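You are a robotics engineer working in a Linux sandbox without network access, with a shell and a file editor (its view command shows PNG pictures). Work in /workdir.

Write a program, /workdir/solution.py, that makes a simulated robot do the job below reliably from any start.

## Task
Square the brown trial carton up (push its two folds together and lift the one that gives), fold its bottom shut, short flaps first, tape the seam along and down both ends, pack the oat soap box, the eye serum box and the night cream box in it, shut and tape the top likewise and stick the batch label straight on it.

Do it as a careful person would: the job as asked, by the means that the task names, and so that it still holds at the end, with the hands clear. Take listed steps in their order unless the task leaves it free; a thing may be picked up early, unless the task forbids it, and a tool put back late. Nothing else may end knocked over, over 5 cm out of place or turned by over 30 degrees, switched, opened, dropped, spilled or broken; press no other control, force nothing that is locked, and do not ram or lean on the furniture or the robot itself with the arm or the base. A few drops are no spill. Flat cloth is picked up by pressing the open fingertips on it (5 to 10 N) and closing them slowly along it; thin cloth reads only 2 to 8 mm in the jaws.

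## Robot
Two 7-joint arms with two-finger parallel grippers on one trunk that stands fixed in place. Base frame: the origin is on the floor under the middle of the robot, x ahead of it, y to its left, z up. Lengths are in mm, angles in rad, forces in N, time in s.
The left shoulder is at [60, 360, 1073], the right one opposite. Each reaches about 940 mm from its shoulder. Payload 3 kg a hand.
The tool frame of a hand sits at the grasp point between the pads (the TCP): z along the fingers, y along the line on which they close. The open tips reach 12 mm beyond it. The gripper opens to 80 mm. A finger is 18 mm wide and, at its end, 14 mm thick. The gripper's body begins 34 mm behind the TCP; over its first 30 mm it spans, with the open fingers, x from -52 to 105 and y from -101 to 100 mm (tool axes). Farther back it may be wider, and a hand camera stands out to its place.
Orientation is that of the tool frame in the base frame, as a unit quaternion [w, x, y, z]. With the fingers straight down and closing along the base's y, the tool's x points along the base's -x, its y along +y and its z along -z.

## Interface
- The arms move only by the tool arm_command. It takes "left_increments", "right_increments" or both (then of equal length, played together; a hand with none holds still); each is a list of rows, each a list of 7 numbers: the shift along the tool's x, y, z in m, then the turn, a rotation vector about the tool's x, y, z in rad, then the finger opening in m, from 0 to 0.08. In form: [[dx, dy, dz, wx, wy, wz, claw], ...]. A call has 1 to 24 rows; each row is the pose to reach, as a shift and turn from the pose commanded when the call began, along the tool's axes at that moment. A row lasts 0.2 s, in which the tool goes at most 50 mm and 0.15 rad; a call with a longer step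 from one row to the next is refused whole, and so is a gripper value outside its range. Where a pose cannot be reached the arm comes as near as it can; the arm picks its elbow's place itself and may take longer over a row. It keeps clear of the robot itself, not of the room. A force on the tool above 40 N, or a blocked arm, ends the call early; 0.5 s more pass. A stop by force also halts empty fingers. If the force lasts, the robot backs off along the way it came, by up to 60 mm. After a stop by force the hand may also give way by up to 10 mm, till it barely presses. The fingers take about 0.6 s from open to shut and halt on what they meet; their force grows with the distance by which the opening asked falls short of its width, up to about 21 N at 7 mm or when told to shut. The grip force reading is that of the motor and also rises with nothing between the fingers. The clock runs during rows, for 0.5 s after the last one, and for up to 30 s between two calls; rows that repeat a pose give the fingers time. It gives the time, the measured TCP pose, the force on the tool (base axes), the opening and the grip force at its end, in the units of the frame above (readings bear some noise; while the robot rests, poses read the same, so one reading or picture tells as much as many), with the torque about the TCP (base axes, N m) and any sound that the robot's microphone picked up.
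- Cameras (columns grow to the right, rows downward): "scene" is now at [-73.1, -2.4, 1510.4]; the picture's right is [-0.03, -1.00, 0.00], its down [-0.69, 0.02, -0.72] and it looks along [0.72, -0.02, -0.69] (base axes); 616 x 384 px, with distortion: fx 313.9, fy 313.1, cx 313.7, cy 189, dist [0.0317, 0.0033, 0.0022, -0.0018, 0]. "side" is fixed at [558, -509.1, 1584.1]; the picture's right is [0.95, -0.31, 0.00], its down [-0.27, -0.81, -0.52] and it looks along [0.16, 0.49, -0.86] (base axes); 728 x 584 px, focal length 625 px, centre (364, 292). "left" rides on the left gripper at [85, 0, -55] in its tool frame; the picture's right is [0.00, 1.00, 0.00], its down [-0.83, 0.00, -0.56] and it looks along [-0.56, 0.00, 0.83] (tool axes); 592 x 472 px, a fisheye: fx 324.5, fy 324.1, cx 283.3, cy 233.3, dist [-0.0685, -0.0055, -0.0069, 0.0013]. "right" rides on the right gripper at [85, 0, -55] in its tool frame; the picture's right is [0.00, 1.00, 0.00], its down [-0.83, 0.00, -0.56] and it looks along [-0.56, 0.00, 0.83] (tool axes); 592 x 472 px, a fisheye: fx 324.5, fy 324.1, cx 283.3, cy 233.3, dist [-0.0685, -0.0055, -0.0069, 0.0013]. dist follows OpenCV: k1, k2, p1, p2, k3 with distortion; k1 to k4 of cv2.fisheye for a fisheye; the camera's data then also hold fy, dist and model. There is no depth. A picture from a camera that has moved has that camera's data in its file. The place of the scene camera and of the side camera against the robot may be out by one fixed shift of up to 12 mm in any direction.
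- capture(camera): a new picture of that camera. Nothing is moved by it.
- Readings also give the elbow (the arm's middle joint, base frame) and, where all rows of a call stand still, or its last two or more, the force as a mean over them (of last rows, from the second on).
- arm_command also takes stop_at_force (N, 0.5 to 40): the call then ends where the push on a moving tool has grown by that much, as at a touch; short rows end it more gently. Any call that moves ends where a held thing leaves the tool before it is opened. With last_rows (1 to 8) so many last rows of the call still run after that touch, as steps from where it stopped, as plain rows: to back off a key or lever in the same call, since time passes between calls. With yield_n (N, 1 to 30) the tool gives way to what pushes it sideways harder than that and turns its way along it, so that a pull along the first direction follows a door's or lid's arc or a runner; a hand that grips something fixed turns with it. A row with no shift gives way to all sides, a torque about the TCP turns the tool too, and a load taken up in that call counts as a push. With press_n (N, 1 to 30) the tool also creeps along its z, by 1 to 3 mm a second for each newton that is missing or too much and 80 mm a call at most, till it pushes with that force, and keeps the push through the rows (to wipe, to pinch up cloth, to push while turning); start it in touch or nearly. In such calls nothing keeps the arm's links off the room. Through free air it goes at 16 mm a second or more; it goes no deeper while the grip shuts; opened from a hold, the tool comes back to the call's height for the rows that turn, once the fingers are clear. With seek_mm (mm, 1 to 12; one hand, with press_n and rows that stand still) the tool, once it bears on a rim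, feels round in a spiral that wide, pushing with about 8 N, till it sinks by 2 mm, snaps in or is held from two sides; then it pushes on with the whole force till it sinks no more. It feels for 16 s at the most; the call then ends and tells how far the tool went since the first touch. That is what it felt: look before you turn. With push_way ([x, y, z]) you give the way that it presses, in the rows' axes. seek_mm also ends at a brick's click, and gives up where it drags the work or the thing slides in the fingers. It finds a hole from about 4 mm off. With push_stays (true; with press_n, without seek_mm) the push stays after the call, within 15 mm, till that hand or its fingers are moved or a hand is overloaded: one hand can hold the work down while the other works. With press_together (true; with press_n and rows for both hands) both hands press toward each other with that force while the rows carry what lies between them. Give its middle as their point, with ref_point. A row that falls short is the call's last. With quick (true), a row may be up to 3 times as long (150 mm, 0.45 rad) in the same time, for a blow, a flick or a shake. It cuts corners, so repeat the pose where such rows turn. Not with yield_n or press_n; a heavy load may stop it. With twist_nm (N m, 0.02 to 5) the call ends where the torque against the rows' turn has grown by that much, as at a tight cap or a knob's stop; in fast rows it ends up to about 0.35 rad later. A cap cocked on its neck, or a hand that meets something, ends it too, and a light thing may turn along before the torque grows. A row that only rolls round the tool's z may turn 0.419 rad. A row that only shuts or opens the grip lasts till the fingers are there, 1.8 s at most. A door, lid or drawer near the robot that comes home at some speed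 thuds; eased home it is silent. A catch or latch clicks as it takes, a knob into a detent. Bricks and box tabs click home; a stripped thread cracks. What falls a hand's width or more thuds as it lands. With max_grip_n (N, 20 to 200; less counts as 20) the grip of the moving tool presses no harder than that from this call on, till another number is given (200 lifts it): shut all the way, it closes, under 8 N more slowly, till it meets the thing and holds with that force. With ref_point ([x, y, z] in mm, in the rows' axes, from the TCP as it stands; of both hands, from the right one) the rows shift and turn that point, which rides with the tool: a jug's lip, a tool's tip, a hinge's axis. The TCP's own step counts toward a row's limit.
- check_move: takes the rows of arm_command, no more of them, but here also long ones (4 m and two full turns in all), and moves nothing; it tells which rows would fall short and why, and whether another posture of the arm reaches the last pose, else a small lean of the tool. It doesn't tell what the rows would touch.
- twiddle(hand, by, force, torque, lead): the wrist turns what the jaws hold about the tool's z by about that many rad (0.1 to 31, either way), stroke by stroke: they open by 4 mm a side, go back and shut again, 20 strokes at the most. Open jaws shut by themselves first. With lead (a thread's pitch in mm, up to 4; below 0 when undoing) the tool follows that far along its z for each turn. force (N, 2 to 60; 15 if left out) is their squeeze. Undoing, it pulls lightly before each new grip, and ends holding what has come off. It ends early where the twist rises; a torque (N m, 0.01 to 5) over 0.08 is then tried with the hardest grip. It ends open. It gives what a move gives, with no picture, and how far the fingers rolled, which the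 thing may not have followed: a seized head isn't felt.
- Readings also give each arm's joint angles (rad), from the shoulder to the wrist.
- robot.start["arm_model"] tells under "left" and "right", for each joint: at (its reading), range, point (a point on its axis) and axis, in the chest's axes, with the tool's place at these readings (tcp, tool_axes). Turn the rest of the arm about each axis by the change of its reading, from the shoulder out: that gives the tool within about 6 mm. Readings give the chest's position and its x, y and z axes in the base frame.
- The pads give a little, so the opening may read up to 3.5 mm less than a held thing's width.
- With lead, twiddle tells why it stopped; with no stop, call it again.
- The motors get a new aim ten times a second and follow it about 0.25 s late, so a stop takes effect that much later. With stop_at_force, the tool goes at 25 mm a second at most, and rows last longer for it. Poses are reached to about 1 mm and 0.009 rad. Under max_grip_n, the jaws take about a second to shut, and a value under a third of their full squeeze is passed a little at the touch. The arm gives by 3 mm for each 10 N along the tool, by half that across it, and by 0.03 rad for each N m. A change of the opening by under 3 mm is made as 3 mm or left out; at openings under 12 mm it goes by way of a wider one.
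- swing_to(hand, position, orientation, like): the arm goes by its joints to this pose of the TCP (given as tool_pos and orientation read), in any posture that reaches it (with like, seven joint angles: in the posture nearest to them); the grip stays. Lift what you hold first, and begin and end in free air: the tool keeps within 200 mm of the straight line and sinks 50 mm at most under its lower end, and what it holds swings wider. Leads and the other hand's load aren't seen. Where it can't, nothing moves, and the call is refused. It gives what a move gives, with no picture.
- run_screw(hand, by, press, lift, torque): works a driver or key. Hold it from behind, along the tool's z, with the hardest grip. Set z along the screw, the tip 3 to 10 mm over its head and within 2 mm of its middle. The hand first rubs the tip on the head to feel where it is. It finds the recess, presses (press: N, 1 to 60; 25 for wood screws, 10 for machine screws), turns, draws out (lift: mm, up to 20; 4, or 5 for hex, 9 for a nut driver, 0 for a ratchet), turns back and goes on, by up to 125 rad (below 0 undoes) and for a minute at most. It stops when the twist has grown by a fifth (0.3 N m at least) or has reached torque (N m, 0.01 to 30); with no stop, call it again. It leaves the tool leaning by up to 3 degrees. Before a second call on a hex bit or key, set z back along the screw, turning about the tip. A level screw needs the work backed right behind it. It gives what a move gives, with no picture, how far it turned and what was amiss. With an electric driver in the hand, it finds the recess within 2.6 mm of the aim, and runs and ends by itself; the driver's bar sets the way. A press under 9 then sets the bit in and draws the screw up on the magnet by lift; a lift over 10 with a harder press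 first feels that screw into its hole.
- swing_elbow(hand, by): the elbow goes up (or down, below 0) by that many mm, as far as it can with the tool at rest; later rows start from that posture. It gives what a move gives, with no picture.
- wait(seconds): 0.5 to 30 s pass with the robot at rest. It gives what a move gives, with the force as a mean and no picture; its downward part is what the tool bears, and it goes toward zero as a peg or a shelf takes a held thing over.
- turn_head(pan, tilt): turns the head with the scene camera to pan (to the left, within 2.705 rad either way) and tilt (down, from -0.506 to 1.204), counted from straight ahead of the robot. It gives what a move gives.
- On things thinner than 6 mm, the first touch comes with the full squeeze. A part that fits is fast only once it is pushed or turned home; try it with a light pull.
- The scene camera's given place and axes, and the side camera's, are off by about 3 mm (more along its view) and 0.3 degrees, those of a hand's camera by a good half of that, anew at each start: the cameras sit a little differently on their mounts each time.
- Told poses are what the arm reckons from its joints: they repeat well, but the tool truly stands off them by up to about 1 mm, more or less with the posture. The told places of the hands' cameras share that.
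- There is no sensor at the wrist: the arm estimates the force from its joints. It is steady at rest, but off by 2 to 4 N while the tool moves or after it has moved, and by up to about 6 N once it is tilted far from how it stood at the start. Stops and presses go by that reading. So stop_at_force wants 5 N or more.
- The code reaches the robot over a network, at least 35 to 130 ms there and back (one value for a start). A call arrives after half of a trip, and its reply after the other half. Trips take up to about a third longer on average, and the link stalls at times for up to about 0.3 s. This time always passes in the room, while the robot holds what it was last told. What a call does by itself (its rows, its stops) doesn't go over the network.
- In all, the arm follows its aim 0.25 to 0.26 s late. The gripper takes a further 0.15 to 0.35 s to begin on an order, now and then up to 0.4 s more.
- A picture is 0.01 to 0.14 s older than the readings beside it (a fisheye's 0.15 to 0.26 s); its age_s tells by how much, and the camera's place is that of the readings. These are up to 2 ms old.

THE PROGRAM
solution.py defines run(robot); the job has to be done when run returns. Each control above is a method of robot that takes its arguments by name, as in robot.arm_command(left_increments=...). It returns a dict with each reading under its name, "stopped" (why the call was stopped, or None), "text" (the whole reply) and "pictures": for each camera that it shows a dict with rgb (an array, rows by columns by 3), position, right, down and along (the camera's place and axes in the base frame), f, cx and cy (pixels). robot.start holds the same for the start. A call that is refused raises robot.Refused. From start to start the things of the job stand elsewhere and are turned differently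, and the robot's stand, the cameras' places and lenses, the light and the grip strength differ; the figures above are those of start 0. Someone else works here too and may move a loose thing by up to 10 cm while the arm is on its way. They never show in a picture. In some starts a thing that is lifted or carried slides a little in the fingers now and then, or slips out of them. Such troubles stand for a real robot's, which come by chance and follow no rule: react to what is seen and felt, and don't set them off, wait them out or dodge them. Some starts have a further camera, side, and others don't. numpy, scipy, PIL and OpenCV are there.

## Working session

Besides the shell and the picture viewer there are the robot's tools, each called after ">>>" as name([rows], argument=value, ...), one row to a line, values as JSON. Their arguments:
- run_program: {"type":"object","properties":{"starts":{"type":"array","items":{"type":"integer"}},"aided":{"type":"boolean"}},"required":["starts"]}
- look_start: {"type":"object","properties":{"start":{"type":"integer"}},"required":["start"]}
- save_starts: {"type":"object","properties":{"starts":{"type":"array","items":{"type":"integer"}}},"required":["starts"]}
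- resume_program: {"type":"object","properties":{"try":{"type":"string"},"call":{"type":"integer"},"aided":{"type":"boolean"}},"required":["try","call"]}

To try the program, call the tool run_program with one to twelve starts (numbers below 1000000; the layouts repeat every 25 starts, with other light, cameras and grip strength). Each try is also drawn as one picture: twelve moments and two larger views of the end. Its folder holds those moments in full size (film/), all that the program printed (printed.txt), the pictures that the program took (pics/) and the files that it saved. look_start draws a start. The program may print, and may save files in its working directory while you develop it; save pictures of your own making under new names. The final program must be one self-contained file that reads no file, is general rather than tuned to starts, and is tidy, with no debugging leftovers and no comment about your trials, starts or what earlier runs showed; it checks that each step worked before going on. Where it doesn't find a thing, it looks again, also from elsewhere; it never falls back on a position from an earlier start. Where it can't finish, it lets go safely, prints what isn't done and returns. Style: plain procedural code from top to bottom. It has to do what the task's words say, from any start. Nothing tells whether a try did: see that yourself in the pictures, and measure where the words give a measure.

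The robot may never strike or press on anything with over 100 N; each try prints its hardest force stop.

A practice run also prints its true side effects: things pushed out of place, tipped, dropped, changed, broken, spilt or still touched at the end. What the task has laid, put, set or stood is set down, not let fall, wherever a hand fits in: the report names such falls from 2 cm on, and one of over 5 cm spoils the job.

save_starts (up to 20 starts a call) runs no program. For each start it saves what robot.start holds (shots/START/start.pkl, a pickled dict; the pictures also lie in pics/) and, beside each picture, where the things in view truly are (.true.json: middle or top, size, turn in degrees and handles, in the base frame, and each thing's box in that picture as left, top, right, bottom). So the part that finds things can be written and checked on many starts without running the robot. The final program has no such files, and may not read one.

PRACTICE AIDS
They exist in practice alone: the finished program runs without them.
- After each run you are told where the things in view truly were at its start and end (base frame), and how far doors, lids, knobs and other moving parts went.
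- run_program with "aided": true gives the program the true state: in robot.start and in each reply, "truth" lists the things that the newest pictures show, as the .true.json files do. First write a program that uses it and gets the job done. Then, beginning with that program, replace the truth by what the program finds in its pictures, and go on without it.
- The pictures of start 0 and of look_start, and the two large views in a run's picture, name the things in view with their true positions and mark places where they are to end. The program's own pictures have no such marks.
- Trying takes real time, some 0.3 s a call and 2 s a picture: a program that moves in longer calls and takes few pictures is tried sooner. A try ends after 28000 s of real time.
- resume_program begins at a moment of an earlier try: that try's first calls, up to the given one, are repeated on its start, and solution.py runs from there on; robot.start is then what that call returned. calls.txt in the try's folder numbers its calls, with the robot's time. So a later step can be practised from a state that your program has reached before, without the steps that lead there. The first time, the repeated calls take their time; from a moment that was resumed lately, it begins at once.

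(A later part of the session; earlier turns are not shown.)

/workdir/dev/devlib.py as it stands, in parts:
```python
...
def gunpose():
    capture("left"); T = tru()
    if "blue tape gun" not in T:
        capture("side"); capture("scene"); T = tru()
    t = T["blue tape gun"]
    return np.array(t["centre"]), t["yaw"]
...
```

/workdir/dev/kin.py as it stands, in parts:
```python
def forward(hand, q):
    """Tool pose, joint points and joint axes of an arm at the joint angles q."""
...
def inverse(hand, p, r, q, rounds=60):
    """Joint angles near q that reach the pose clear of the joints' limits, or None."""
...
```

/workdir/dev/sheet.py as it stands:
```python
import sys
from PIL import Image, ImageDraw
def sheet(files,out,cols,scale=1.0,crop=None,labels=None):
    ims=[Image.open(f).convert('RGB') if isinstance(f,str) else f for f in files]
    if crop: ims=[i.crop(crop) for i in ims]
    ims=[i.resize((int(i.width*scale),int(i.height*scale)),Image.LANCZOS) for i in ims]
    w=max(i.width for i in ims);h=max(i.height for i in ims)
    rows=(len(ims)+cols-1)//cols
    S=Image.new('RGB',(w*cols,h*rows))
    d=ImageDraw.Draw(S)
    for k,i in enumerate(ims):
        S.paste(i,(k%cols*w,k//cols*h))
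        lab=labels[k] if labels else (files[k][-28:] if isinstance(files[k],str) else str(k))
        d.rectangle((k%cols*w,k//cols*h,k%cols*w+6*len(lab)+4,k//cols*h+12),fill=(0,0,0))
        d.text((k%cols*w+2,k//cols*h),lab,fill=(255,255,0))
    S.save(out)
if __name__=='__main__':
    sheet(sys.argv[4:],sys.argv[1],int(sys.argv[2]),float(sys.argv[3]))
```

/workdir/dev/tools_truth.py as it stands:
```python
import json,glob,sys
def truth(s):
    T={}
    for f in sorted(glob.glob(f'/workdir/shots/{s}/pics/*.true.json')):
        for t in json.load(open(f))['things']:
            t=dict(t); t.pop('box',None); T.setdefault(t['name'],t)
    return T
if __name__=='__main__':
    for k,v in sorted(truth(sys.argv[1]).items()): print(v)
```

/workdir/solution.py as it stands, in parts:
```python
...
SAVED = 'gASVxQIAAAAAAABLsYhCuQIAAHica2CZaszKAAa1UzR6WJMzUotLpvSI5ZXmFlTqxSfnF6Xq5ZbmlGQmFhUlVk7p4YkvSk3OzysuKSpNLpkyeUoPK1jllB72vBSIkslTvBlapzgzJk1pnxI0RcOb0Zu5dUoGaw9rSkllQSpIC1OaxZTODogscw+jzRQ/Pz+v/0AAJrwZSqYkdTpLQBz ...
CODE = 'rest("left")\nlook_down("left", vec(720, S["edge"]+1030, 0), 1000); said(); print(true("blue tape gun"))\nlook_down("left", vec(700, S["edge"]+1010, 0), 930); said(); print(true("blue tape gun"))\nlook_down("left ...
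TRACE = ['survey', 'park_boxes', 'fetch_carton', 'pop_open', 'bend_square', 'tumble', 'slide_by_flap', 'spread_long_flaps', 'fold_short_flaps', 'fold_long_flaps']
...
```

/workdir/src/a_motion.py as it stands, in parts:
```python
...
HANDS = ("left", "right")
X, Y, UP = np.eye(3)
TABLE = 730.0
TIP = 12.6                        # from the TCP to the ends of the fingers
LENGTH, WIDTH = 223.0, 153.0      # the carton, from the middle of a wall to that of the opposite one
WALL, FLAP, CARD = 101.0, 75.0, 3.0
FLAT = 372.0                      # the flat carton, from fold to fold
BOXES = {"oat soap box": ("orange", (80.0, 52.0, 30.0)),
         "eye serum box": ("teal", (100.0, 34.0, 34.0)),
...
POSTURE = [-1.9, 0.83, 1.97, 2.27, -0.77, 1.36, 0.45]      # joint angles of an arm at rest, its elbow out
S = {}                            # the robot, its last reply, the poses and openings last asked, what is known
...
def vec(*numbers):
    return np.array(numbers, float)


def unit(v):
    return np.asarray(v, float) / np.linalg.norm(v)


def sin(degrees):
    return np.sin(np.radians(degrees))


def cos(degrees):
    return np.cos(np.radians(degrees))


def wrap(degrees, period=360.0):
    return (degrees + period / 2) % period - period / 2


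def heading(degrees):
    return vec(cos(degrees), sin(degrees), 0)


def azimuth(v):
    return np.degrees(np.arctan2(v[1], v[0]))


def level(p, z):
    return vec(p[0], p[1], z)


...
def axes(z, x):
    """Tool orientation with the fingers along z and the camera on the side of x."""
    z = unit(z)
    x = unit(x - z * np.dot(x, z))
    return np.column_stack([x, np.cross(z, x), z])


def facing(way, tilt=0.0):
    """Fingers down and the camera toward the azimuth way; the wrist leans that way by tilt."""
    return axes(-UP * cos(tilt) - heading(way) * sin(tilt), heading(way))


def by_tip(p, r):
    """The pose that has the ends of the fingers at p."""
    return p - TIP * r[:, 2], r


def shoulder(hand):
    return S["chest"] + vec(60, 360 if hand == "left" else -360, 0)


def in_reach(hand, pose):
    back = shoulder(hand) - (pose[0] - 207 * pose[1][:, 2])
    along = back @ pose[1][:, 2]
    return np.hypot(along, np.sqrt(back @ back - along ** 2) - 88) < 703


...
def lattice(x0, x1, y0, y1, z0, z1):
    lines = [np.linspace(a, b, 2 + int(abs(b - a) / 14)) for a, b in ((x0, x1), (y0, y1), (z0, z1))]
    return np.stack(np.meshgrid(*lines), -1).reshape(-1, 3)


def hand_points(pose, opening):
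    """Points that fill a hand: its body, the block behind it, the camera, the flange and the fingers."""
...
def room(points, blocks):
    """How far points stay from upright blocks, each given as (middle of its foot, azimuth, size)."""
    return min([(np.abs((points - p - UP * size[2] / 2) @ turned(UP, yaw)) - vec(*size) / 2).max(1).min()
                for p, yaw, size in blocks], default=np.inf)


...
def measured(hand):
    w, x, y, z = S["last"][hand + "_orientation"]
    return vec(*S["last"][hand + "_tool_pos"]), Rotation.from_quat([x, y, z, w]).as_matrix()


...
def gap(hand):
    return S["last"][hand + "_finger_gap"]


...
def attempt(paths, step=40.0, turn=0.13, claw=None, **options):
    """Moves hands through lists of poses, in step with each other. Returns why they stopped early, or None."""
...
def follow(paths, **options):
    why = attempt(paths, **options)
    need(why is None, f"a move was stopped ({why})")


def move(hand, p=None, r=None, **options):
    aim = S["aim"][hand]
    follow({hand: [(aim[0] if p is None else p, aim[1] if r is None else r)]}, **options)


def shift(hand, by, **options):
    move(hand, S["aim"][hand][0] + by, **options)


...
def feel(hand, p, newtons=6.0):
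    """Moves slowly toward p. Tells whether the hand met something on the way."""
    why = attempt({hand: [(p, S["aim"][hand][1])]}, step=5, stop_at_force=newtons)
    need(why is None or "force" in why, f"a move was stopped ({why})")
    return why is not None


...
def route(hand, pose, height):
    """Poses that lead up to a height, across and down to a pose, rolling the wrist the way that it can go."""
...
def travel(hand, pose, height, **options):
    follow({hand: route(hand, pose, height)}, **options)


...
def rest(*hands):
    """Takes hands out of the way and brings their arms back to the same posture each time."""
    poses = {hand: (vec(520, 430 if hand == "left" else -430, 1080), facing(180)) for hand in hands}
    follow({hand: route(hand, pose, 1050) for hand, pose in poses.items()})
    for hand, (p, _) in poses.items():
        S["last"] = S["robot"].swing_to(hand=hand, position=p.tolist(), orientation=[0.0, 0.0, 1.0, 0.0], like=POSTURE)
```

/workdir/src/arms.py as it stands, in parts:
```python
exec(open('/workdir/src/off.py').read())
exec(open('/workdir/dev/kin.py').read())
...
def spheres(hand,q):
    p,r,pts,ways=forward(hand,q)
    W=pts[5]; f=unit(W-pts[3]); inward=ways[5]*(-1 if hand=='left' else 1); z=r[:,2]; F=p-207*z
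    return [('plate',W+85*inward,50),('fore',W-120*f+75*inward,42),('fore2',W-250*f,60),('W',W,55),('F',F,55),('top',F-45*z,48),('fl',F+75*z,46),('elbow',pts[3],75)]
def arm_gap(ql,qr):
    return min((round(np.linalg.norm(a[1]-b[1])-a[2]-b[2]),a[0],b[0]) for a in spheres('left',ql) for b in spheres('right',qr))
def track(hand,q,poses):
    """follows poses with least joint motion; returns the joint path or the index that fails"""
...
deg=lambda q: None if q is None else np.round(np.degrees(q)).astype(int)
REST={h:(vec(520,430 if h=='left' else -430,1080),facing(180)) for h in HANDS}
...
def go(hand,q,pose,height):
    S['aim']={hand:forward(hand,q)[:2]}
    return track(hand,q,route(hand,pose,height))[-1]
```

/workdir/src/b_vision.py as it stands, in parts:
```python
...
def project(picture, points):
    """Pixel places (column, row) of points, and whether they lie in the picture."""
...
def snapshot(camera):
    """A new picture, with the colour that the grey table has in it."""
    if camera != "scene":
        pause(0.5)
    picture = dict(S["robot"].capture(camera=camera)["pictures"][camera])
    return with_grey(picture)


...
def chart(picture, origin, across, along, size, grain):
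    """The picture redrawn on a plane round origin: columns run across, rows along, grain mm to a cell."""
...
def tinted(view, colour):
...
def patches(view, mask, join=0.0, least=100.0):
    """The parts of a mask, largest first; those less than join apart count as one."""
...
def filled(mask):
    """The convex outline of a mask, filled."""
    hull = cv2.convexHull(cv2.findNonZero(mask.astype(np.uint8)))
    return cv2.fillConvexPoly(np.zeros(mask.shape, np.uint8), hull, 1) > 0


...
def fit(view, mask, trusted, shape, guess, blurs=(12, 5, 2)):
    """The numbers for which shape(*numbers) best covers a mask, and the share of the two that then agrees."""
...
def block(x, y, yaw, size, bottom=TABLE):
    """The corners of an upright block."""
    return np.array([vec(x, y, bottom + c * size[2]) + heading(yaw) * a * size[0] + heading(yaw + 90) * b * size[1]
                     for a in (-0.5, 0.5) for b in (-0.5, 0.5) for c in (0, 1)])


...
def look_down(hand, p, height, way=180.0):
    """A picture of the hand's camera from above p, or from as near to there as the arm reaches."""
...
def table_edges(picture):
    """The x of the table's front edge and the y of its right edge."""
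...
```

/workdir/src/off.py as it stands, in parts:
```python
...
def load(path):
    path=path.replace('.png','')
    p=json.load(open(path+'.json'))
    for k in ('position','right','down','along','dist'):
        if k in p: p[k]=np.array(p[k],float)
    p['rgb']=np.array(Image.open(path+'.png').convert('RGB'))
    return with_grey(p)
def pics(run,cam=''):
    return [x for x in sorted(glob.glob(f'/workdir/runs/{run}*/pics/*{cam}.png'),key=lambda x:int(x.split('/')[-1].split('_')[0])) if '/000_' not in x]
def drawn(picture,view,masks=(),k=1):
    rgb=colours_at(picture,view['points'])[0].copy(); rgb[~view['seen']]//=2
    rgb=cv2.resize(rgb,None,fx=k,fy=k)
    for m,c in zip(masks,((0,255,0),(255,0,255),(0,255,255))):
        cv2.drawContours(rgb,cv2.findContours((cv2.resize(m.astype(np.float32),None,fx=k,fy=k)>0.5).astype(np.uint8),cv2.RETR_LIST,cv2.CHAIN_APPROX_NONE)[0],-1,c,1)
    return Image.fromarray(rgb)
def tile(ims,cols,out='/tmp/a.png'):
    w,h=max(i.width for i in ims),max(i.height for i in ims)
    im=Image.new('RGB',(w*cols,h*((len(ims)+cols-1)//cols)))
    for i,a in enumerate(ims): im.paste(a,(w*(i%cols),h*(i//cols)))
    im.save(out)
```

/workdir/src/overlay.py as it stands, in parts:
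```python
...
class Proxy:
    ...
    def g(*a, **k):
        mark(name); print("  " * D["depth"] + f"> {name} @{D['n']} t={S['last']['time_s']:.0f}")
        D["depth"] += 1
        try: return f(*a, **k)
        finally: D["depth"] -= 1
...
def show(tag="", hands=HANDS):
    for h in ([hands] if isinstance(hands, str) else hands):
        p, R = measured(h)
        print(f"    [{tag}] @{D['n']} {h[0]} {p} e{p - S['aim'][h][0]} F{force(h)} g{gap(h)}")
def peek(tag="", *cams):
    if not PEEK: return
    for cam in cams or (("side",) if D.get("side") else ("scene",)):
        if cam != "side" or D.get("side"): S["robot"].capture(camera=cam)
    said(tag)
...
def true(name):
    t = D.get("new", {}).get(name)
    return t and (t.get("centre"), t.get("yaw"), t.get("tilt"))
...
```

View /tmp/a.png

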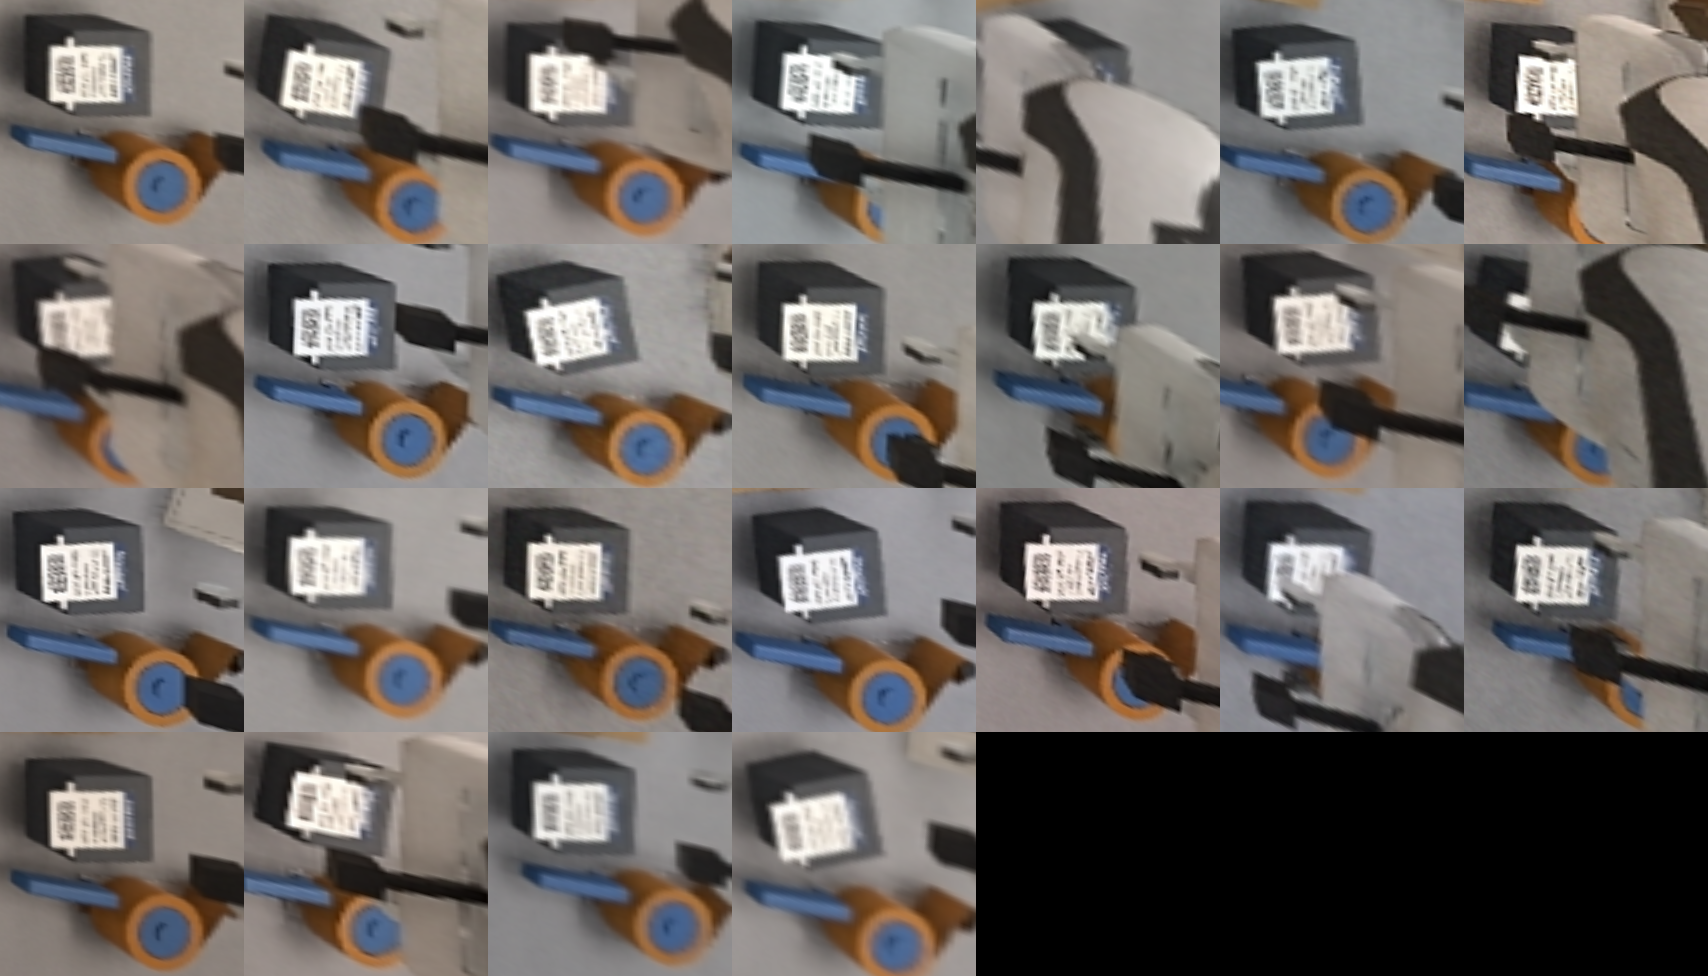

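```bash
cd /workdir/src; cat > /tmp/t3.py <<'E'
exec(open('/workdir/src/off.py').read())
ims=[]
P=pics('047','left')[-6:]
for f in P[:4]:
    p=load(f)
    v=chart(p,vec(764,669,783),heading(10),heading(100),(180,110),1.0)
    m=tinted(v,'blue')
    ims.append(drawn(p,v,[m],2))
    for part in patches(v,m,4,1000):
        pts=v['points'][filled(part)]-vec(764,669,783); u=pts@heading(10); w=pts@heading(100)
        print(f[-12:],round(filled(part).sum()),vec(u.min(),u.max(),w.min(),w.max(),u.mean(),w.mean()))
for f in P[3:5]:
    p=load(f)
    v=chart(p,vec(652,507,805),heading(2),heading(92),(180,110),1.0)
    m=tinted(v,'white'); print(p['grey'], v['light'][110,140:200:6])
    ims.append(drawn(p,v,[m],2))
    for part in patches(v,m,6,1000):
        pts=v['points'][filled(part)]-vec(652,507,805); u=pts@heading(2); w=pts@heading(92)
        print(f[-12:],round(filled(part).sum()),vec(u.min(),u.max(),w.min(),w.max(),u.mean(),w.mean()))
tile(ims,2)
E
python3 /tmp/t3.py
```

```text
223_left.png 4042 [  4.   74.  -27.   44.   38.8   8.7]
223_left.png 2880 [-151.   -24.   -27.    -5.   -87.8  -16. ]
226_left.png 4095 [  4.   74.  -27.   44.   39.1   8.8]
226_left.png 2714 [-152.   -27.   -27.    -6.   -89.7  -16.5]
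230_left.png 3187 [  2.   55.  -26.   46.   30.2  10.6]
230_left.png 2796 [-144.   -14.   -27.    -6.   -79.8  -16.6]
235_left.png 4012 [  4.   74.  -26.   44.   39.2   9.2]
235_left.png 3913 [-156.   -27.   -43.   -11.   -91.9  -26.3]
[138. 136. 135.] [0.9 0.9 0.9 1.6 1.6 1.2 1.6 1.3 1.5 1.2]
235_left.png 8341 [-55.   54.  -39.   38.   -1.5  -0.7]
[129. 127. 126.] [0.8 0.8 0.8 1.7 1.7 1.2 1.7 1.3 1.6 1.2]
239_left.png 8383 [-55.   55.  -38.   39.   -1.3   0.4]
```

View /tmp/a.png

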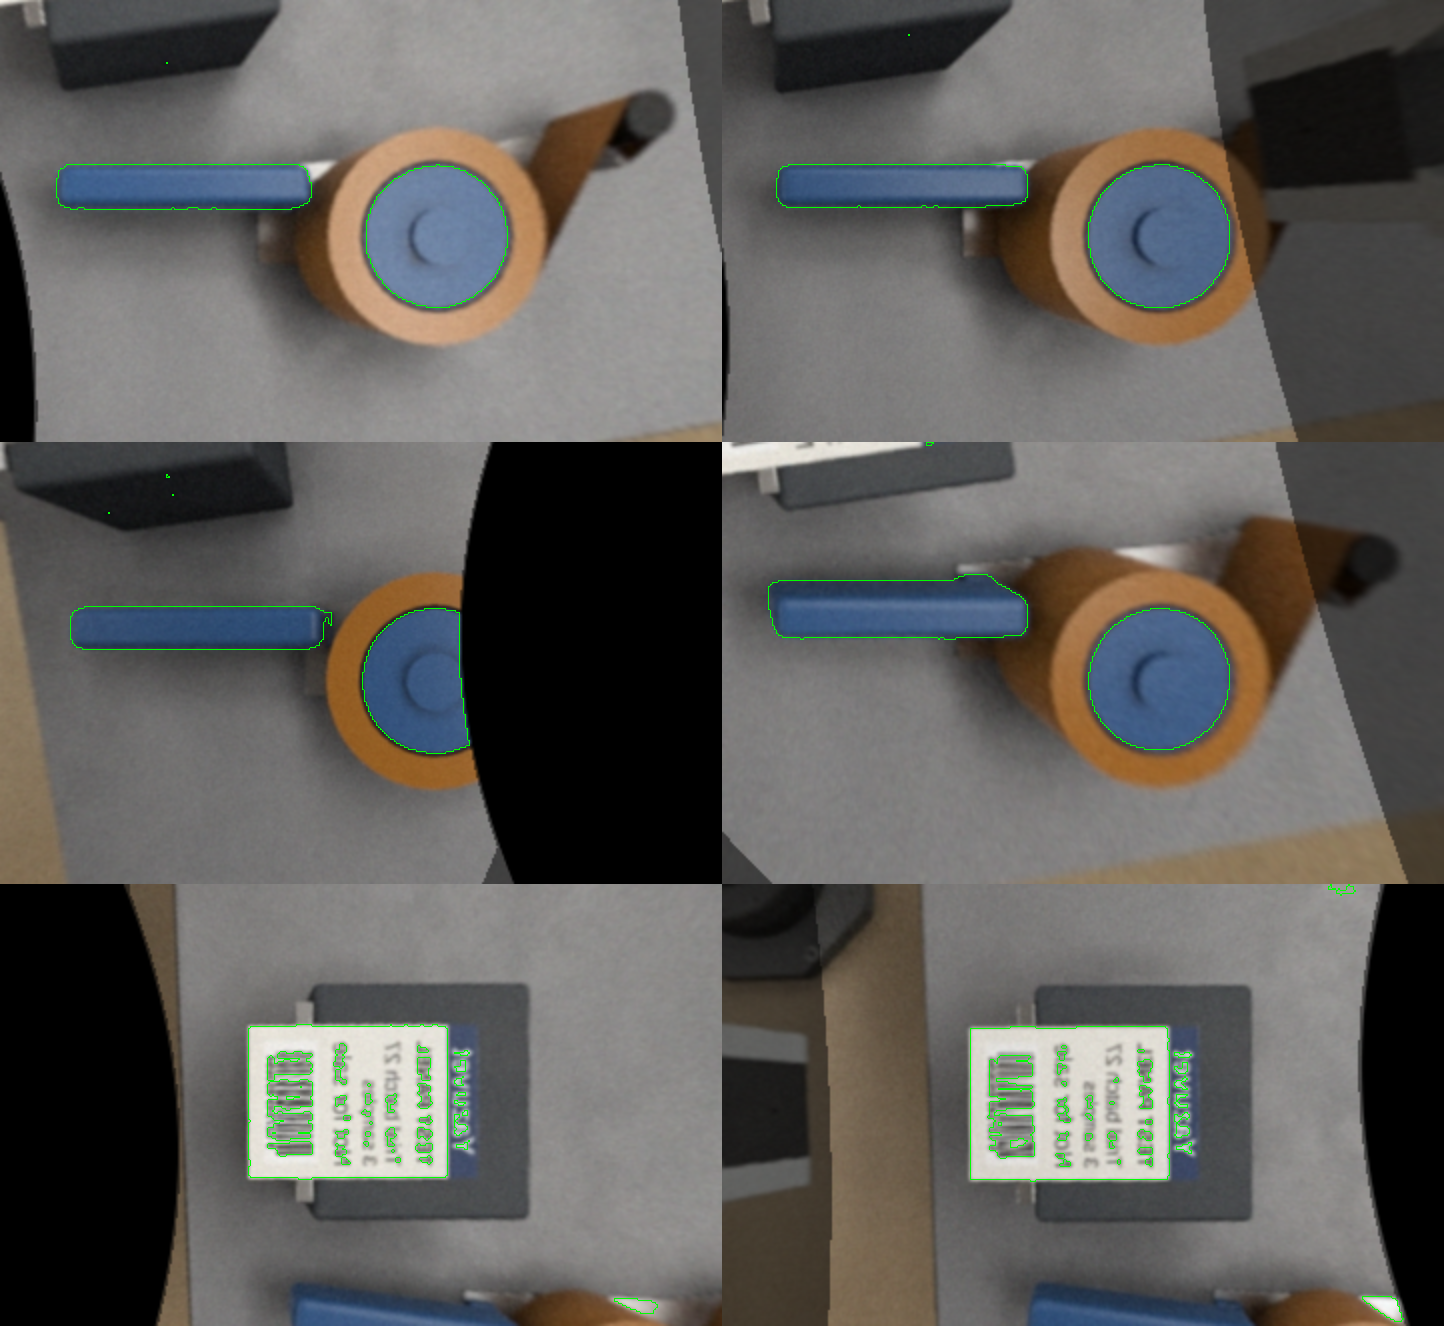

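```bash
cd /workdir/src; cat >> b_vision.py <<'E'


def standing_carton(x, y, yaw, hinge, bend):
    """The corners of the carton on one end, with the long flaps at its other end bent inward by an angle."""
    flaps = (LENGTH - 1, WIDTH + CARD - 2 * FLAP * sin(bend), hinge + FLAP * cos(bend) - TABLE)
    return np.vstack([block(x, y, yaw, (LENGTH + CARD, WIDTH + CARD, hinge - TABLE)), block(x, y, yaw, flaps)])


def blue_parts(x, y, yaw):
    """The corners of the tape gun's handle and hub; (x, y) is where the hand takes the handle."""
    hub = vec(x, y, TABLE + 55) + 84 * heading(yaw) + 25.5 * heading(yaw + 90)
    return [block(*(vec(x, y, 0) - 41 * heading(yaw))[:2], yaw, (127, 21, 30), TABLE + 16),
            np.array([hub + 36 * heading(way) for way in range(0, 360, 20)])]


def locate_gun(picture, least=0.8):
    """Where the tape gun's handle is to be taken, and its azimuth toward the roll; None if it does not show."""
    view = chart(picture, vec(750, S["edge"] + 980, TABLE + 50), X, Y, (260, 280), 1.25)
    mask = tinted(view, "blue")
    parts = [filled(part) for part in patches(view, mask, 4, 1500)[:4]]
    for hub, handle in itertools.permutations(parts, 2):
        p, q = view["points"][hub].mean(0), view["points"][handle].mean(0)
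        stretch = [max(size) / min(size) for size in (cv2.minAreaRect(cv2.findNonZero(part.astype(np.uint8)))[1]
                                                      for part in (hub, handle))]
        if stretch[0] < 1.6 < stretch[1] and 100 < np.linalg.norm(p - q) < 160:
            yaw = azimuth(p - q) - 11.5
            (x, y, yaw), share = fit(view, hub | handle, view["seen"], blue_parts,
                                     (*(q + 41 * heading(yaw))[:2], yaw), (5, 2))
            print("    gun", vec(x, y, yaw), round(share, 2), true("blue tape gun"))  #DEV
            if share > least:
                return vec(x, y, TABLE), yaw
    return None


def white_oblong(view, size):
    """The middle and the azimuth, to within half a turn, of a white oblong in a level chart; None if there is none."""
    for part in patches(view, tinted(view, "white"), 0, 2000)[:4]:
        outline = cv2.findContours(part.astype(np.uint8), cv2.RETR_EXTERNAL, cv2.CHAIN_APPROX_SIMPLE)[0]
        solid = cv2.drawContours(np.zeros(part.shape, np.uint8), outline, -1, 1, -1)
        mask = cv2.morphologyEx(solid, cv2.MORPH_OPEN, cv2.getStructuringElement(cv2.MORPH_ELLIPSE, (13, 13))) > 0
        if mask.any():
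            _, (a, b), slant = cv2.minAreaRect(cv2.findNonZero(mask.astype(np.uint8)))
            middle = view["points"][filled(mask)].mean(0)
            (x, y, yaw), share = fit(view, filled(mask), view["seen"], lambda x, y, yaw: [block(x, y, yaw, size, middle[2])],
                                     (*middle[:2], slant + 90 * (a < b)), (4, 2))
            print("    white", vec(x, y, yaw), round(share, 2), true("batch label"))  #DEV
            if share > 0.85:
                return vec(x, y, middle[2]), yaw
    return None


def locate_label(picture):
    """The middle of the label on its feeder and the azimuth from its free end inward; None if it does not show."""
    view = chart(picture, vec(700, S["edge"] + 870, FEEDER_TOP), X, Y, (220, 220), 1.0)
    found = white_oblong(view, (100, 76, 0))
    if found is None:
        return None
    yaw = wrap(found[1], 180)
    return found[0] + 6 * heading(yaw), yaw
E
python3 - <<'E'
p='/workdir/src/a_motion.py'; t=open(p).read()
t=t.replace('BOXES = {','FEEDER_TOP = TABLE + 75\nBOXES = {',1)
open(p,'w').write(t)
E
cat > /tmp/t3.py <<'E'
exec(open('/workdir/src/off.py').read())
S['edge']=-365; S['front']=550
def rel(g,c): return None if g is None else vec((g[0]-c)@heading(10),(g[0]-c)@heading(100),g[1])
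for f in pics('047','left')[-6:]+pics('046','scene')[-1:]:
    p=load(f); t=time.time()
    print(f[-14:],rel(locate_gun(p),vec(764,669,730)),locate_label(p),round(time.time()-t,2))
for s in range(25):
    T=truth(s); p=load(glob.glob(f'/workdir/shots/{s}/pics/*scene.png')[0])
    S['front'],S['edge']=table_edges(p)
    l=locate_label(p)
    print(s,S['front'],S['edge'],locate_gun(p,0.6),l and (l[0]-T['batch label']['centre'],round(l[1]-90-T['batch label']['yaw'],1)))
E
python3 /tmp/t3.py
```

```text
s/223_left.png [-45.7 -17.7  10.6] (array([652.3, 505.6, 805. ]), np.float64(2.0254805844811585)) 0.14
s/226_left.png [-46.  -17.5  10.4] (array([653.5, 505.4, 805. ]), np.float64(1.5678335513555481)) 0.12
s/230_left.png [-45.8 -16.3  10.4] (array([651.3, 505.9, 805. ]), np.float64(2.204807829359865)) 0.13
s/235_left.png [-45.7 -18.3  10.4] (array([652.8, 506.3, 805. ]), np.float64(1.8510170714467762)) 0.1
s/239_left.png [-45.3 -17.2  10.5] (array([652.3, 507.2, 805. ]), np.float64(1.9086421489172523)) 0.11
s/247_left.png None (array([652.9, 512.1, 805. ]), np.float64(1.56137472919238)) 0.08
/215_scene.png None (array([658.8, 508.8, 805. ]), np.float64(1.48343251703659)) 0.1
0 556.0 -575.0 (array([721.3, 429.8, 730. ]), np.float64(10.739632690688612)) (array([  1.8, -12. ,   0. ]), np.float64(-0.1))
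1 541.0 -422.0 (array([709.1, 591.3, 730. ]), np.float64(10.17349771143678)) (array([-8.6, -0.4,  0. ]), np.float64(1.1))
2 544.0 -575.0 (array([712.5, 444.4, 730. ]), np.float64(10.633969557451685)) (array([-6.7,  2.4,  0. ]), np.float64(1.9))
3 604.0 -518.0 None (array([1.5, 2.8, 0. ]), np.float64(3.5))
4 556.0 -359.0 None None
5 541.0 -557.0 (array([705.2, 447. , 730. ]), np.float64(10.669549281107324)) (array([-12.5,   5.7,   0. ]), np.float64(0.0))
6 559.0 -512.0 None None
7 541.0 -422.0 None (array([-12.9,  -4. ,   0. ]), np.float64(7.2))
8 553.0 -521.0 (array([722.7, 492.5, 730. ]), np.float64(10.476285916499505)) (array([ 3. , -0.5,  0. ]), np.float64(0.5))
9 595.0 -563.0 (array([761. , 448.4, 730. ]), np.float64(10.589251794446904)) (array([-8. ,  5.6,  0. ]), np.float64(-0.0))
10 553.0 -413.0 (array([722.8, 596.4, 730. ]), np.float64(10.387146485669538)) (array([4.3, 4.3, 0. ]), np.float64(-0.1))
11 562.0 -368.0 None (array([14.6, -0.7,  0. ]), np.float64(-2.8))
12 559.0 -425.0 (array([729.2, 585. , 730. ]), np.float64(10.63082505708124)) (array([ 8.6, -7.3,  0. ]), np.float64(0.1))
13 592.0 -368.0 None None
14 592.0 -572.0 None (array([-8.6,  1.5,  0. ]), np.float64(-0.1))
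15 550.0 -572.0 (array([717.2, 436.7, 730. ]), np.float64(10.751065638020666)) (array([-1.5, -6.9,  0. ]), np.float64(0.7))
16 541.0 -518.0 (array([706.2, 490.6, 730. ]), np.float64(10.793213255172939)) (array([-11. ,  -0.6,   0. ]), np.float64(0.3))
17 553.0 -458.0 (array([721.6, 552.7, 730. ]), np.float64(10.516631692804044)) (array([ 2.3, 10.8,  0. ]), np.float64(0.1))
18 553.0 -416.0 None (array([ 1.6, -1.9,  0. ]), np.float64(0.6))
19 553.0 -374.0 None None
20 556.0 -365.0 None (array([6.1, 2. , 0. ]), np.float64(-0.3))
21 553.0 -563.0 (array([723.4, 449.4, 730. ]), np.float64(10.42374488359573)) (array([2.9, 6.1, 0. ]), np.float64(-0.2))
22 598.0 -533.0 (array([765. , 478.3, 730. ]), np.float64(10.857285546917309)) (array([ -3.7, -13.2,   0. ]), np.float64(1.2))
23 550.0 -521.0 (array([716.7, 487. , 730. ]), np.float64(10.77450093305607)) (array([-1.3, -5.5,  0. ]), np.float64(-0.2))
24 547.0 -449.0 (array([714.2, 556.8, 730. ]), np.float64(11.125627181572442)) (array([-5.5, 13.7,  0. ]), np.float64(0.7))
```

```bash
cd /workdir/src; python3 ../dev/tools_truth.py 0 | cut -c1-150 | grep -v flap; cat > /tmp/t3.py <<'E'
exec(open('/workdir/src/off.py').read())
ims=[]
for s in (0,1,3,4,9,11,12,13,14,16,17,22,23,24):
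    p=load(glob.glob(f'/workdir/shots/{s}/pics/*scene.png')[0])
    v=chart(p,vec(950,150,730),X,Y,(200,450),2.5)
    im=drawn(p,v); d=ImageDraw.Draw(im)
    for x in (850,900,950): d.line([((x-750)/2.5,0),((x-750)/2.5,8)],fill='red'); d.line([((x-750)/2.5,170),((x-750)/2.5,190)],fill='red')
    d.text((2,2),str(s),fill='yellow')
    ims.append(im)
tile(ims,7,'/tmp/b.png')
E
python3 /tmp/t3.py; ls ../shots/*/pics/*side.png | tr '\n' ' '; python3 ../dev/sheet.py /tmp/a.png 2 1 ../shots/0/pics/000_side.png ../shots/3/pics/000_side.png
```

```text
{'name': 'batch label', 'centre': [675.0, 315.0, 805.0], 'size': [76.0, 114.0, 0.0], 'yaw': -90.0, 'tilt': 0, 'foot_top_z': [804.0, 806.0]}
{'name': 'blue tape gun', 'centre': [764.0, 469.0, 759.0], 'size': [307.0, 125.0, 58.0], 'yaw': 10.0, 'tilt': 0, 'foot_top_z': [730.0, 788.0], 'handle
{'name': 'brown trial carton', 'centre': [735.0, 105.0, 732.0], 'size': [220.0, 101.0, 4.0], 'yaw': -90.0, 'tilt': 0, 'foot_top_z': [730.0, 733.0]}
{'name': 'brown trial carton inside', 'top': [690.0, 105.0, 808.0], 'size': [208.0, 138.0], 'yaw': -90.0}
{'name': 'brown trial carton left wall', 'centre': [735.0, 140.0, 738.0], 'moves': 'turns', 'axis': [-1.0, 0.0, 0.0], 'pivot': [735.0, 65.0, 739.0], '
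{'name': 'brown trial carton right wall', 'centre': [735.0, -80.0, 734.0], 'moves': 'turns', 'axis': [-1.0, 0.0, 0.0], 'pivot': [735.0, -5.0, 733.0], 
{'name': 'eye serum box', 'centre': [826.0, -206.0, 747.0], 'size': [100.0, 34.0, 34.0], 'yaw': -142.0, 'tilt': 0, 'foot_top_z': [730.0, 764.0]}
{'name': 'label feeder', 'centre': [701.0, 315.0, 767.0], 'size': [120.0, 118.0, 75.0], 'yaw': -90.0, 'tilt': 0, 'foot_top_z': [730.0, 805.0]}
{'name': 'night cream box', 'centre': [751.0, -374.0, 750.0], 'size': [52.0, 52.0, 40.0], 'yaw': -60.0, 'tilt': 0, 'foot_top_z': [730.0, 770.0]}
{'name': 'oat soap box', 'centre': [609.0, -346.0, 745.0], 'size': [80.0, 52.0, 30.0], 'yaw': 164.0, 'tilt': 0, 'foot_top_z': [730.0, 760.0]}
../shots/0/pics/000_side.png ../shots/1/pics/000_side.png ../shots/10/pics/000_side.png ../shots/11/pics/000_side.png ../shots/12/pics/000_side.png ../shots/13/pics/000_side.png ../shots/14/pics/000_side.png ../shots/15/pics/000_side.png ../shots/16/pics/000_side.png ../shots/17/pics/000_side.png ../shots/18/pics/000_side.png ../shots/19/pics/000_side.png ../shots/2/pics/000_side.png ../shots/20/pics/000_side.png ../shots/21/pics/000_side.png ../shots/22/pics/000_side.png ../shots/23/pics/000_side.png ../shots/24/pics/000_side.png ../shots/25/pics/000_side.png ../shots/26/pics/000_side.png ../shots/27/pics/000_side.png ../shots/28/pics/000_side.png ../shots/29/pics/000_side.png ../shots/3/pics/000_side.png ../shots/4/pics/000_side.png ../shots/5/pics/000_side.png ../shots/6/pics/000_side.png ../shots/7/pics/000_side.png ../shots/8/pics/000_side.png ../shots/9/pics/000_side.png 
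```

View /tmp/b.png

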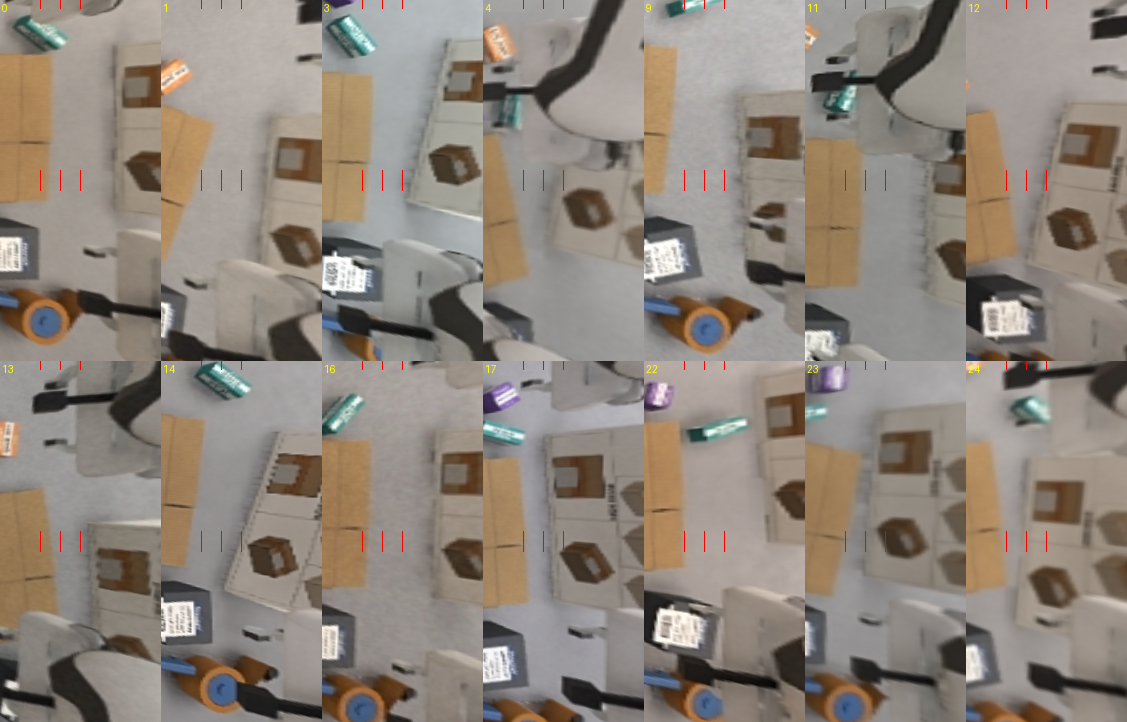

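```bash
cd /workdir/src; cat > /tmp/t3.py <<'E'
exec(open('/workdir/src/off.py').read())
from scipy.optimize import least_squares
a=load(pics('046','scene')[-1]); b=load('/workdir/runs/046_start20/pics/210_side')
def tri(pa,pb):
    f=lambda p: np.r_[np.array(project(a,p)[:2])-pa,np.array(project(b,p)[:2])-pb]
    r=least_squares(f,vec(950,100,800)); return r.x,r.fun
print(tri((295,71),(162,55))); print(tri((198,143),(84,386)))
print(least_squares(lambda p: np.array(project(b,vec(*p,730))[:2])-(255,218),vec(900,0)).x)
E
python3 /tmp/t3.py
```

```text
(array([1075.6,   78.5,  989.9]), array([-0.3,  3. , -0.4, -1. ]))
(array([951.9, 502.1, 739.8]), array([ 0.1, -0.3,  0. ,  0.1]))
[943.4  86.4]
```

```bash
cd /workdir/src; cat > e_tape.py <<'E'


# ---------------------------------------------------------------- the tape gun

def find_left(what, locate, near):
    """Looks for the gun or the label with the left hand: where it is expected, where the head sees it, elsewhere."""
    for near in [near, "head", *[vec(x, S["edge"] + y, TABLE) for y in (1020, 880) for x in (720, 620)]]:
        if isinstance(near, str):
            rest("left")
            near = (locate(snapshot("scene")) or [None])[0]
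        found = None if near is None else locate(look_down("left", near, 980))
        if found:
            return found
    raise RuntimeError(f"the {what} was not found")


def find_label():
    S["label"] = find_left("batch label", locate_label, S.get("label", [None])[0])
    p, yaw = S["label"]
    S["feeder"] = level(p + 14 * heading(yaw), TABLE), yaw, (144, 118, FEEDER_TOP - TABLE)
    return p, yaw


def find_gun():
    S["gun"] = find_left("tape gun", locate_gun, S.get("gun", [None])[0])
    return S["gun"]


def on_handle(gun, z):
    return level(gun[0], z), facing(gun[1] + 180)


def holds_gun():
    return 17 < gap("left") < 27


def drag_gun(goal):
    """Nips the top of the gun's handle, with the hand above the feeder, and draws the gun over the table."""
    travel("left", on_handle(S["gun"], TABLE + 90), 930, claw=38)
    if not feel("left", on_handle(S["gun"], TABLE + 48)[0]):
        move("left", claw=0)
        show("nip", "left")  #DEV
        if holds_gun() and not attempt({"left": [on_handle(goal, TABLE + 48)]}, step=6, turn=0.04):
            S["gun"] = goal
    move("left", claw=38)
    shift("left", 50 * UP, step=20)


def free_place(gun):
    """The nearest place of the gun in which the hand gets down round its handle, clear of the feeder."""
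    for _, back, out in sorted((np.hypot(back, out), back, out) for back in range(0, 71, 10) for out in range(0, 111, 10)):
        place = gun[0] - back * heading(gun[1]) + out * heading(gun[1] + 90), gun[1]
        if (room(hand_points(on_handle(place, TABLE + TIP), 40), [S["feeder"]]) > 14
                and in_reach("left", on_handle((place[0] + 15 * unit(place[0] - shoulder("left")), place[1]), TABLE + TIP))):
            return place
    raise RuntimeError("there is no room for the hand round the tape gun's handle")


def take_gun():
    """Takes the gun deep in the left hand, with the palm on its handle."""
    find_label()
    for _ in range(6):
        gun = find_gun()
        S.setdefault("gun home", gun)
        grasp = on_handle(gun, TABLE + TIP)
        if room(hand_points(grasp, 40), [S["feeder"]]) < 6 or not in_reach("left", grasp):
            drag_gun(free_place(gun))
            continue
        travel("left", on_handle(gun, TABLE + 90), 930, claw=40)
        feel("left", grasp[0] - 1.5 * UP)
        show("deep", "left")  #DEV
        if measured("left")[0][2] < grasp[0][2] + 4:
            move("left", *grasp, claw=0)
            if holds_gun() and not attempt({"left": [on_handle(gun, TABLE + 40)]}, step=6) and holds_gun():
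                show("gun up", "left")  #DEV
                return
        move("left", claw=40)
        move("left", *on_handle(gun, TABLE + 100), step=20)
    raise RuntimeError("the tape gun could not be picked up")


def lay_gun_down():
    travel("left", on_handle(S["gun"], TABLE + 100), 1100, turn=0.1)
    follow({"left": [on_handle(S["gun"], TABLE + 35)]}, step=12)
    attempt({"left": [on_handle(S["gun"], TABLE + TIP + 1)]}, step=4)
    move("left", claw=40)
    shift("left", 90 * UP, step=20)


def return_gun():
    """Draws the gun back to where it lay at first."""
    home = S["gun home"]
    for _ in range(4):
        p, yaw = find_gun()
        if np.linalg.norm(p - home[0]) < 20 and abs(wrap(yaw - home[1])) < 8:
            return
        drag_gun((home[0] + 6 * heading(home[1] + 90), home[1]))
    raise RuntimeError("the tape gun is not back in its place")


# ---------------------------------------------------------------- taping

def on_carton(along, across, z):
    """A point given along and across the seam, from the carton's middle."""
    middle, yaw = S["carton"]
    return level(middle + along * heading(yaw) + across * heading(yaw + 90), z)


def rolling(along, z, lean):
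    """The pose that has the axle of the gun's roller over the seam and the gun leaning ahead by an angle."""
    ahead = heading(S["carton"][1])
    r = axes(np.cross(ahead, UP), ahead * sin(lean) + UP * cos(lean))
    return on_carton(along, 0, z) - r @ ROLLER, r


def astride(along, z, way, tilt):
    """The pose that has the open right fingertips on both sides of the seam."""
    return by_tip(on_carton(along, 0, z), facing(way, tilt))


def tape_seam(top):
    """Runs one strip up the near end, along the seam and down the far end, and cuts it off."""
    end, yaw = (LENGTH + CARD) / 2, S["carton"][1]
    travel("right", astride(60, top + 90, 90, -40), top + 150, claw=80)
    follow({"right": [astride(60, top + 60, 90, -40), astride(60, top - 3, 90, -40)]}, step=8)
    show("hold", "right"); peek()  #DEV
    travel("left", rolling(-end - 60, top + 10, 0), 1120, turn=0.1)
    follow({"left": [rolling(-end - 30, top - 40, 0)]}, step=15)
    show("before", "left"); peek()  #DEV
    follow({"left": [rolling(-end - 5, top - 40, 0)]}, step=4)
    show("touch"); peek()  #DEV
    corner = [rolling(-end - 5 * cos(a), top + 8 * sin(a), 0) for a in (0, 30, 60, 90)]
    follow({"left": corner + [rolling(-65, top + 8, 0)]}, step=4)
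    show("on top"); peek()  #DEV
    follow({"right": [astride(75, top + 50, 90, -40)]}, step=12)
    show("alone"); peek()  #DEV
    follow({"right": [(S["aim"]["right"][0] + vec(40, -200, 20), S["aim"]["right"][1])]})
    follow({"left": [rolling(30, top + 8, 0), rolling(end - 20, top + 6, 50)]}, step=6)
    show("far"); peek()  #DEV
    travel("right", astride(-70, top + 40, yaw + 180, 0), top + 60)
    follow({"right": [astride(-70, top - 5, yaw + 180, 0)]}, step=8)
    show("behind"); peek()  #DEV
    corner = [rolling(end + 3 * sin(a), top + 6 * cos(a), 50 + a / 18) for a in (0, 30, 60, 90)]
    follow({"left": corner + [rolling(end + 3, top - 60, 55)]}, step=4)
    show("down"); peek()  #DEV
    for lean in (45, 40, 35):
        follow({"left": [rolling(end + 4, top - 60, lean)]}, step=4)
        show("cut")  #DEV
    follow({"left": [rolling(end + 35, top - 50, 35), rolling(end + 35, top + 40, 35)]}, step=10)
    shift("right", 60 * UP, step=20)
    print("    sounds", S["sounds"]); peek()  #DEV
E
python3 - <<'E'
p='/workdir/src/a_motion.py'; t=open(p).read()
t=t.replace('BOXES = {','ROLLER = np.array([-188.5, -32.5, -16.4])      # the middle of the tape gun\'s roller, in the axes of the hand that holds it\nBOXES = {',1)
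open(p,'w').write(t)
p='/workdir/src/arms.py'; t=open(p).read()
t+='''
from scipy.spatial import cKDTree
GUN=np.vstack([lattice(-23,106,-11,11,-34,0),lattice(-190,-20,-35,20,8,13),lattice(-200,-176,-45,-20,-45,10)]+[vec(-84+55*cos(a),25.5+55*sin(a),z)[None] for a in range(0,360,15) for z in (-41,-15,8)])
def clouds(hand,q,opening,gun=False):
    p,r=forward(hand,q)[:2]; pts=hand_points((p,r),opening)
    return np.vstack([pts,p+GUN@r.T]) if gun else pts
def full_gap(ql,qr,ol=22,orr=80,gun=True):
    a,b=clouds('left',ql,ol,gun),clouds('right',qr,orr)
    d=cKDTree(a).query(b)[0].min()
    e=min((np.linalg.norm(a-c,axis=1).min()-r,n) for n,c,r in spheres('right',qr)); f=min((np.linalg.norm(b-c,axis=1).min()-r,n) for n,c,r in spheres('left',ql))
    return round(d),(round(e[0]),e[1]),(round(f[0]),f[1]),arm_gap(ql,qr)
HOME={h:inverse(h,*REST[h],POSTURE) for h in HANDS}
'''
open(p,'w').write(t)
E
cat > /tmp/t4.py <<'E'
exec(open('/workdir/src/arms.py').read())
S['carton']=(vec(705,-20,0),45); end=113
for top in (908.5,835):
    qr=go('right',HOME['right'],astride(60, top + 90, 90, -40), top + 150); print(deg(qr))
    qr=track('right',qr,[astride(60, top - 3, 90, -40)])[-1]; print('right',deg(qr))
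    ql=go('left',HOME['left'],on_handle((vec(700,520,0),10),743),930); print('gun',deg(ql))
    S['aim']={'left':forward('left',ql)[:2]}
    path=route('left',rolling(-end - 60, top + 10, 0),1120)+[rolling(-end - 5, top - 40, 0),rolling(-end, top +8, 0),rolling(-65, top +8, 0)]
    Q=track('left',ql,path)
    for q,p in zip(Q,path): print(p[0],deg(q),q is not None and full_gap(q,qr), (p[0]+GUN@p[1].T)[:,2].min().round())
    ql=Q[-1]
    if ql is None: continue
    p=astride(75, top + 50, 90, -40); Q=track('right',qr,[p,(p[0]+vec(40,-200,20),p[1])])
    for q in Q: print(' r',deg(q),full_gap(ql,q))
    qr=Q[-1]
    Q=track('left',ql,[rolling(30, top + 8, 0), rolling(end - 20, top + 6, 50)])
    for q in Q: print(' l',deg(q),q is not None and full_gap(q,qr))
    ql=Q[-1]
    S['aim']={'right':forward('right',qr)[:2]}
    Q=track('right',qr,route('right',astride(-70, top + 40, 225, 0), top + 60)+[astride(-70, top - 5, 225, 0)])
    for q in Q: print(' r',deg(q),q is not None and full_gap(ql,q))
    qr=Q[-1]
    Q=track('left',ql,[rolling(end+3, top - 60, 55),rolling(end+3, top - 60, 35),rolling(end + 35, top - 50, 35), rolling(end + 35, top + 40, 35)])
    for q in Q: print(' l',deg(q),q is not None and full_gap(q,qr))
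E
python3 /tmp/t4.py
```

```text
[-15  54  55  79  -6  47 113]
right [-13  61  52  80  -8  40 109]
gun [-58  68  53  94 -65  54  30]
[ 700.  520. 1120.] [-68  43  78  84 -42  86  19] (374, (452, 'plate'), (456, 'plate'), (475, 'plate', 'plate')) 1107.0
[ 667.8  345.8 1120. ] [-81  55 100 112 -49  63 -17] (187, (242, 'plate'), (350, 'fl'), (384, 'fl', 'plate')) 1079.0
[ 635.6  171.5 1120. ] [-73  64 100 127 -74  38 -48] (152, (74, 'plate'), (255, 'fl'), (245, 'fl', 'plate')) 1078.0
[ 603.5   -2.7 1120. ] [ -50   58   90  120 -128   21  -48] (89, (15, 'plate'), (194, 'fl'), (116, 'fl', 'plate')) 985.0
[ 571.3 -176.9 1120. ] None False 920.0
[-15  62  56  80 -12  42 112]
right [-13  70  52  78 -14  36 109]
gun [-58  68  53  94 -65  54  30]
[ 700.  520. 1120.] [-68  43  78  84 -42  86  19] (406, (464, 'plate'), (498, 'fl'), (506, 'plate', 'plate')) 1107.0
[ 667.8  345.8 1120. ] [-81  55 100 112 -49  63 -17] (247, (269, 'plate'), (394, 'fl'), (409, 'fl', 'plate')) 1079.0
[ 635.6  171.5 1120. ] [-73  64 100 127 -74  38 -48] (202, (124, 'plate'), (301, 'fl'), (274, 'fl', 'plate')) 1078.0
[ 603.5   -2.7 1120. ] [ -50   58   90  120 -128   21  -48] (145, (35, 'fore'), (248, 'fl'), (148, 'fl', 'plate')) 985.0
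[ 571.3 -176.9 1120. ] None False 920.0
```

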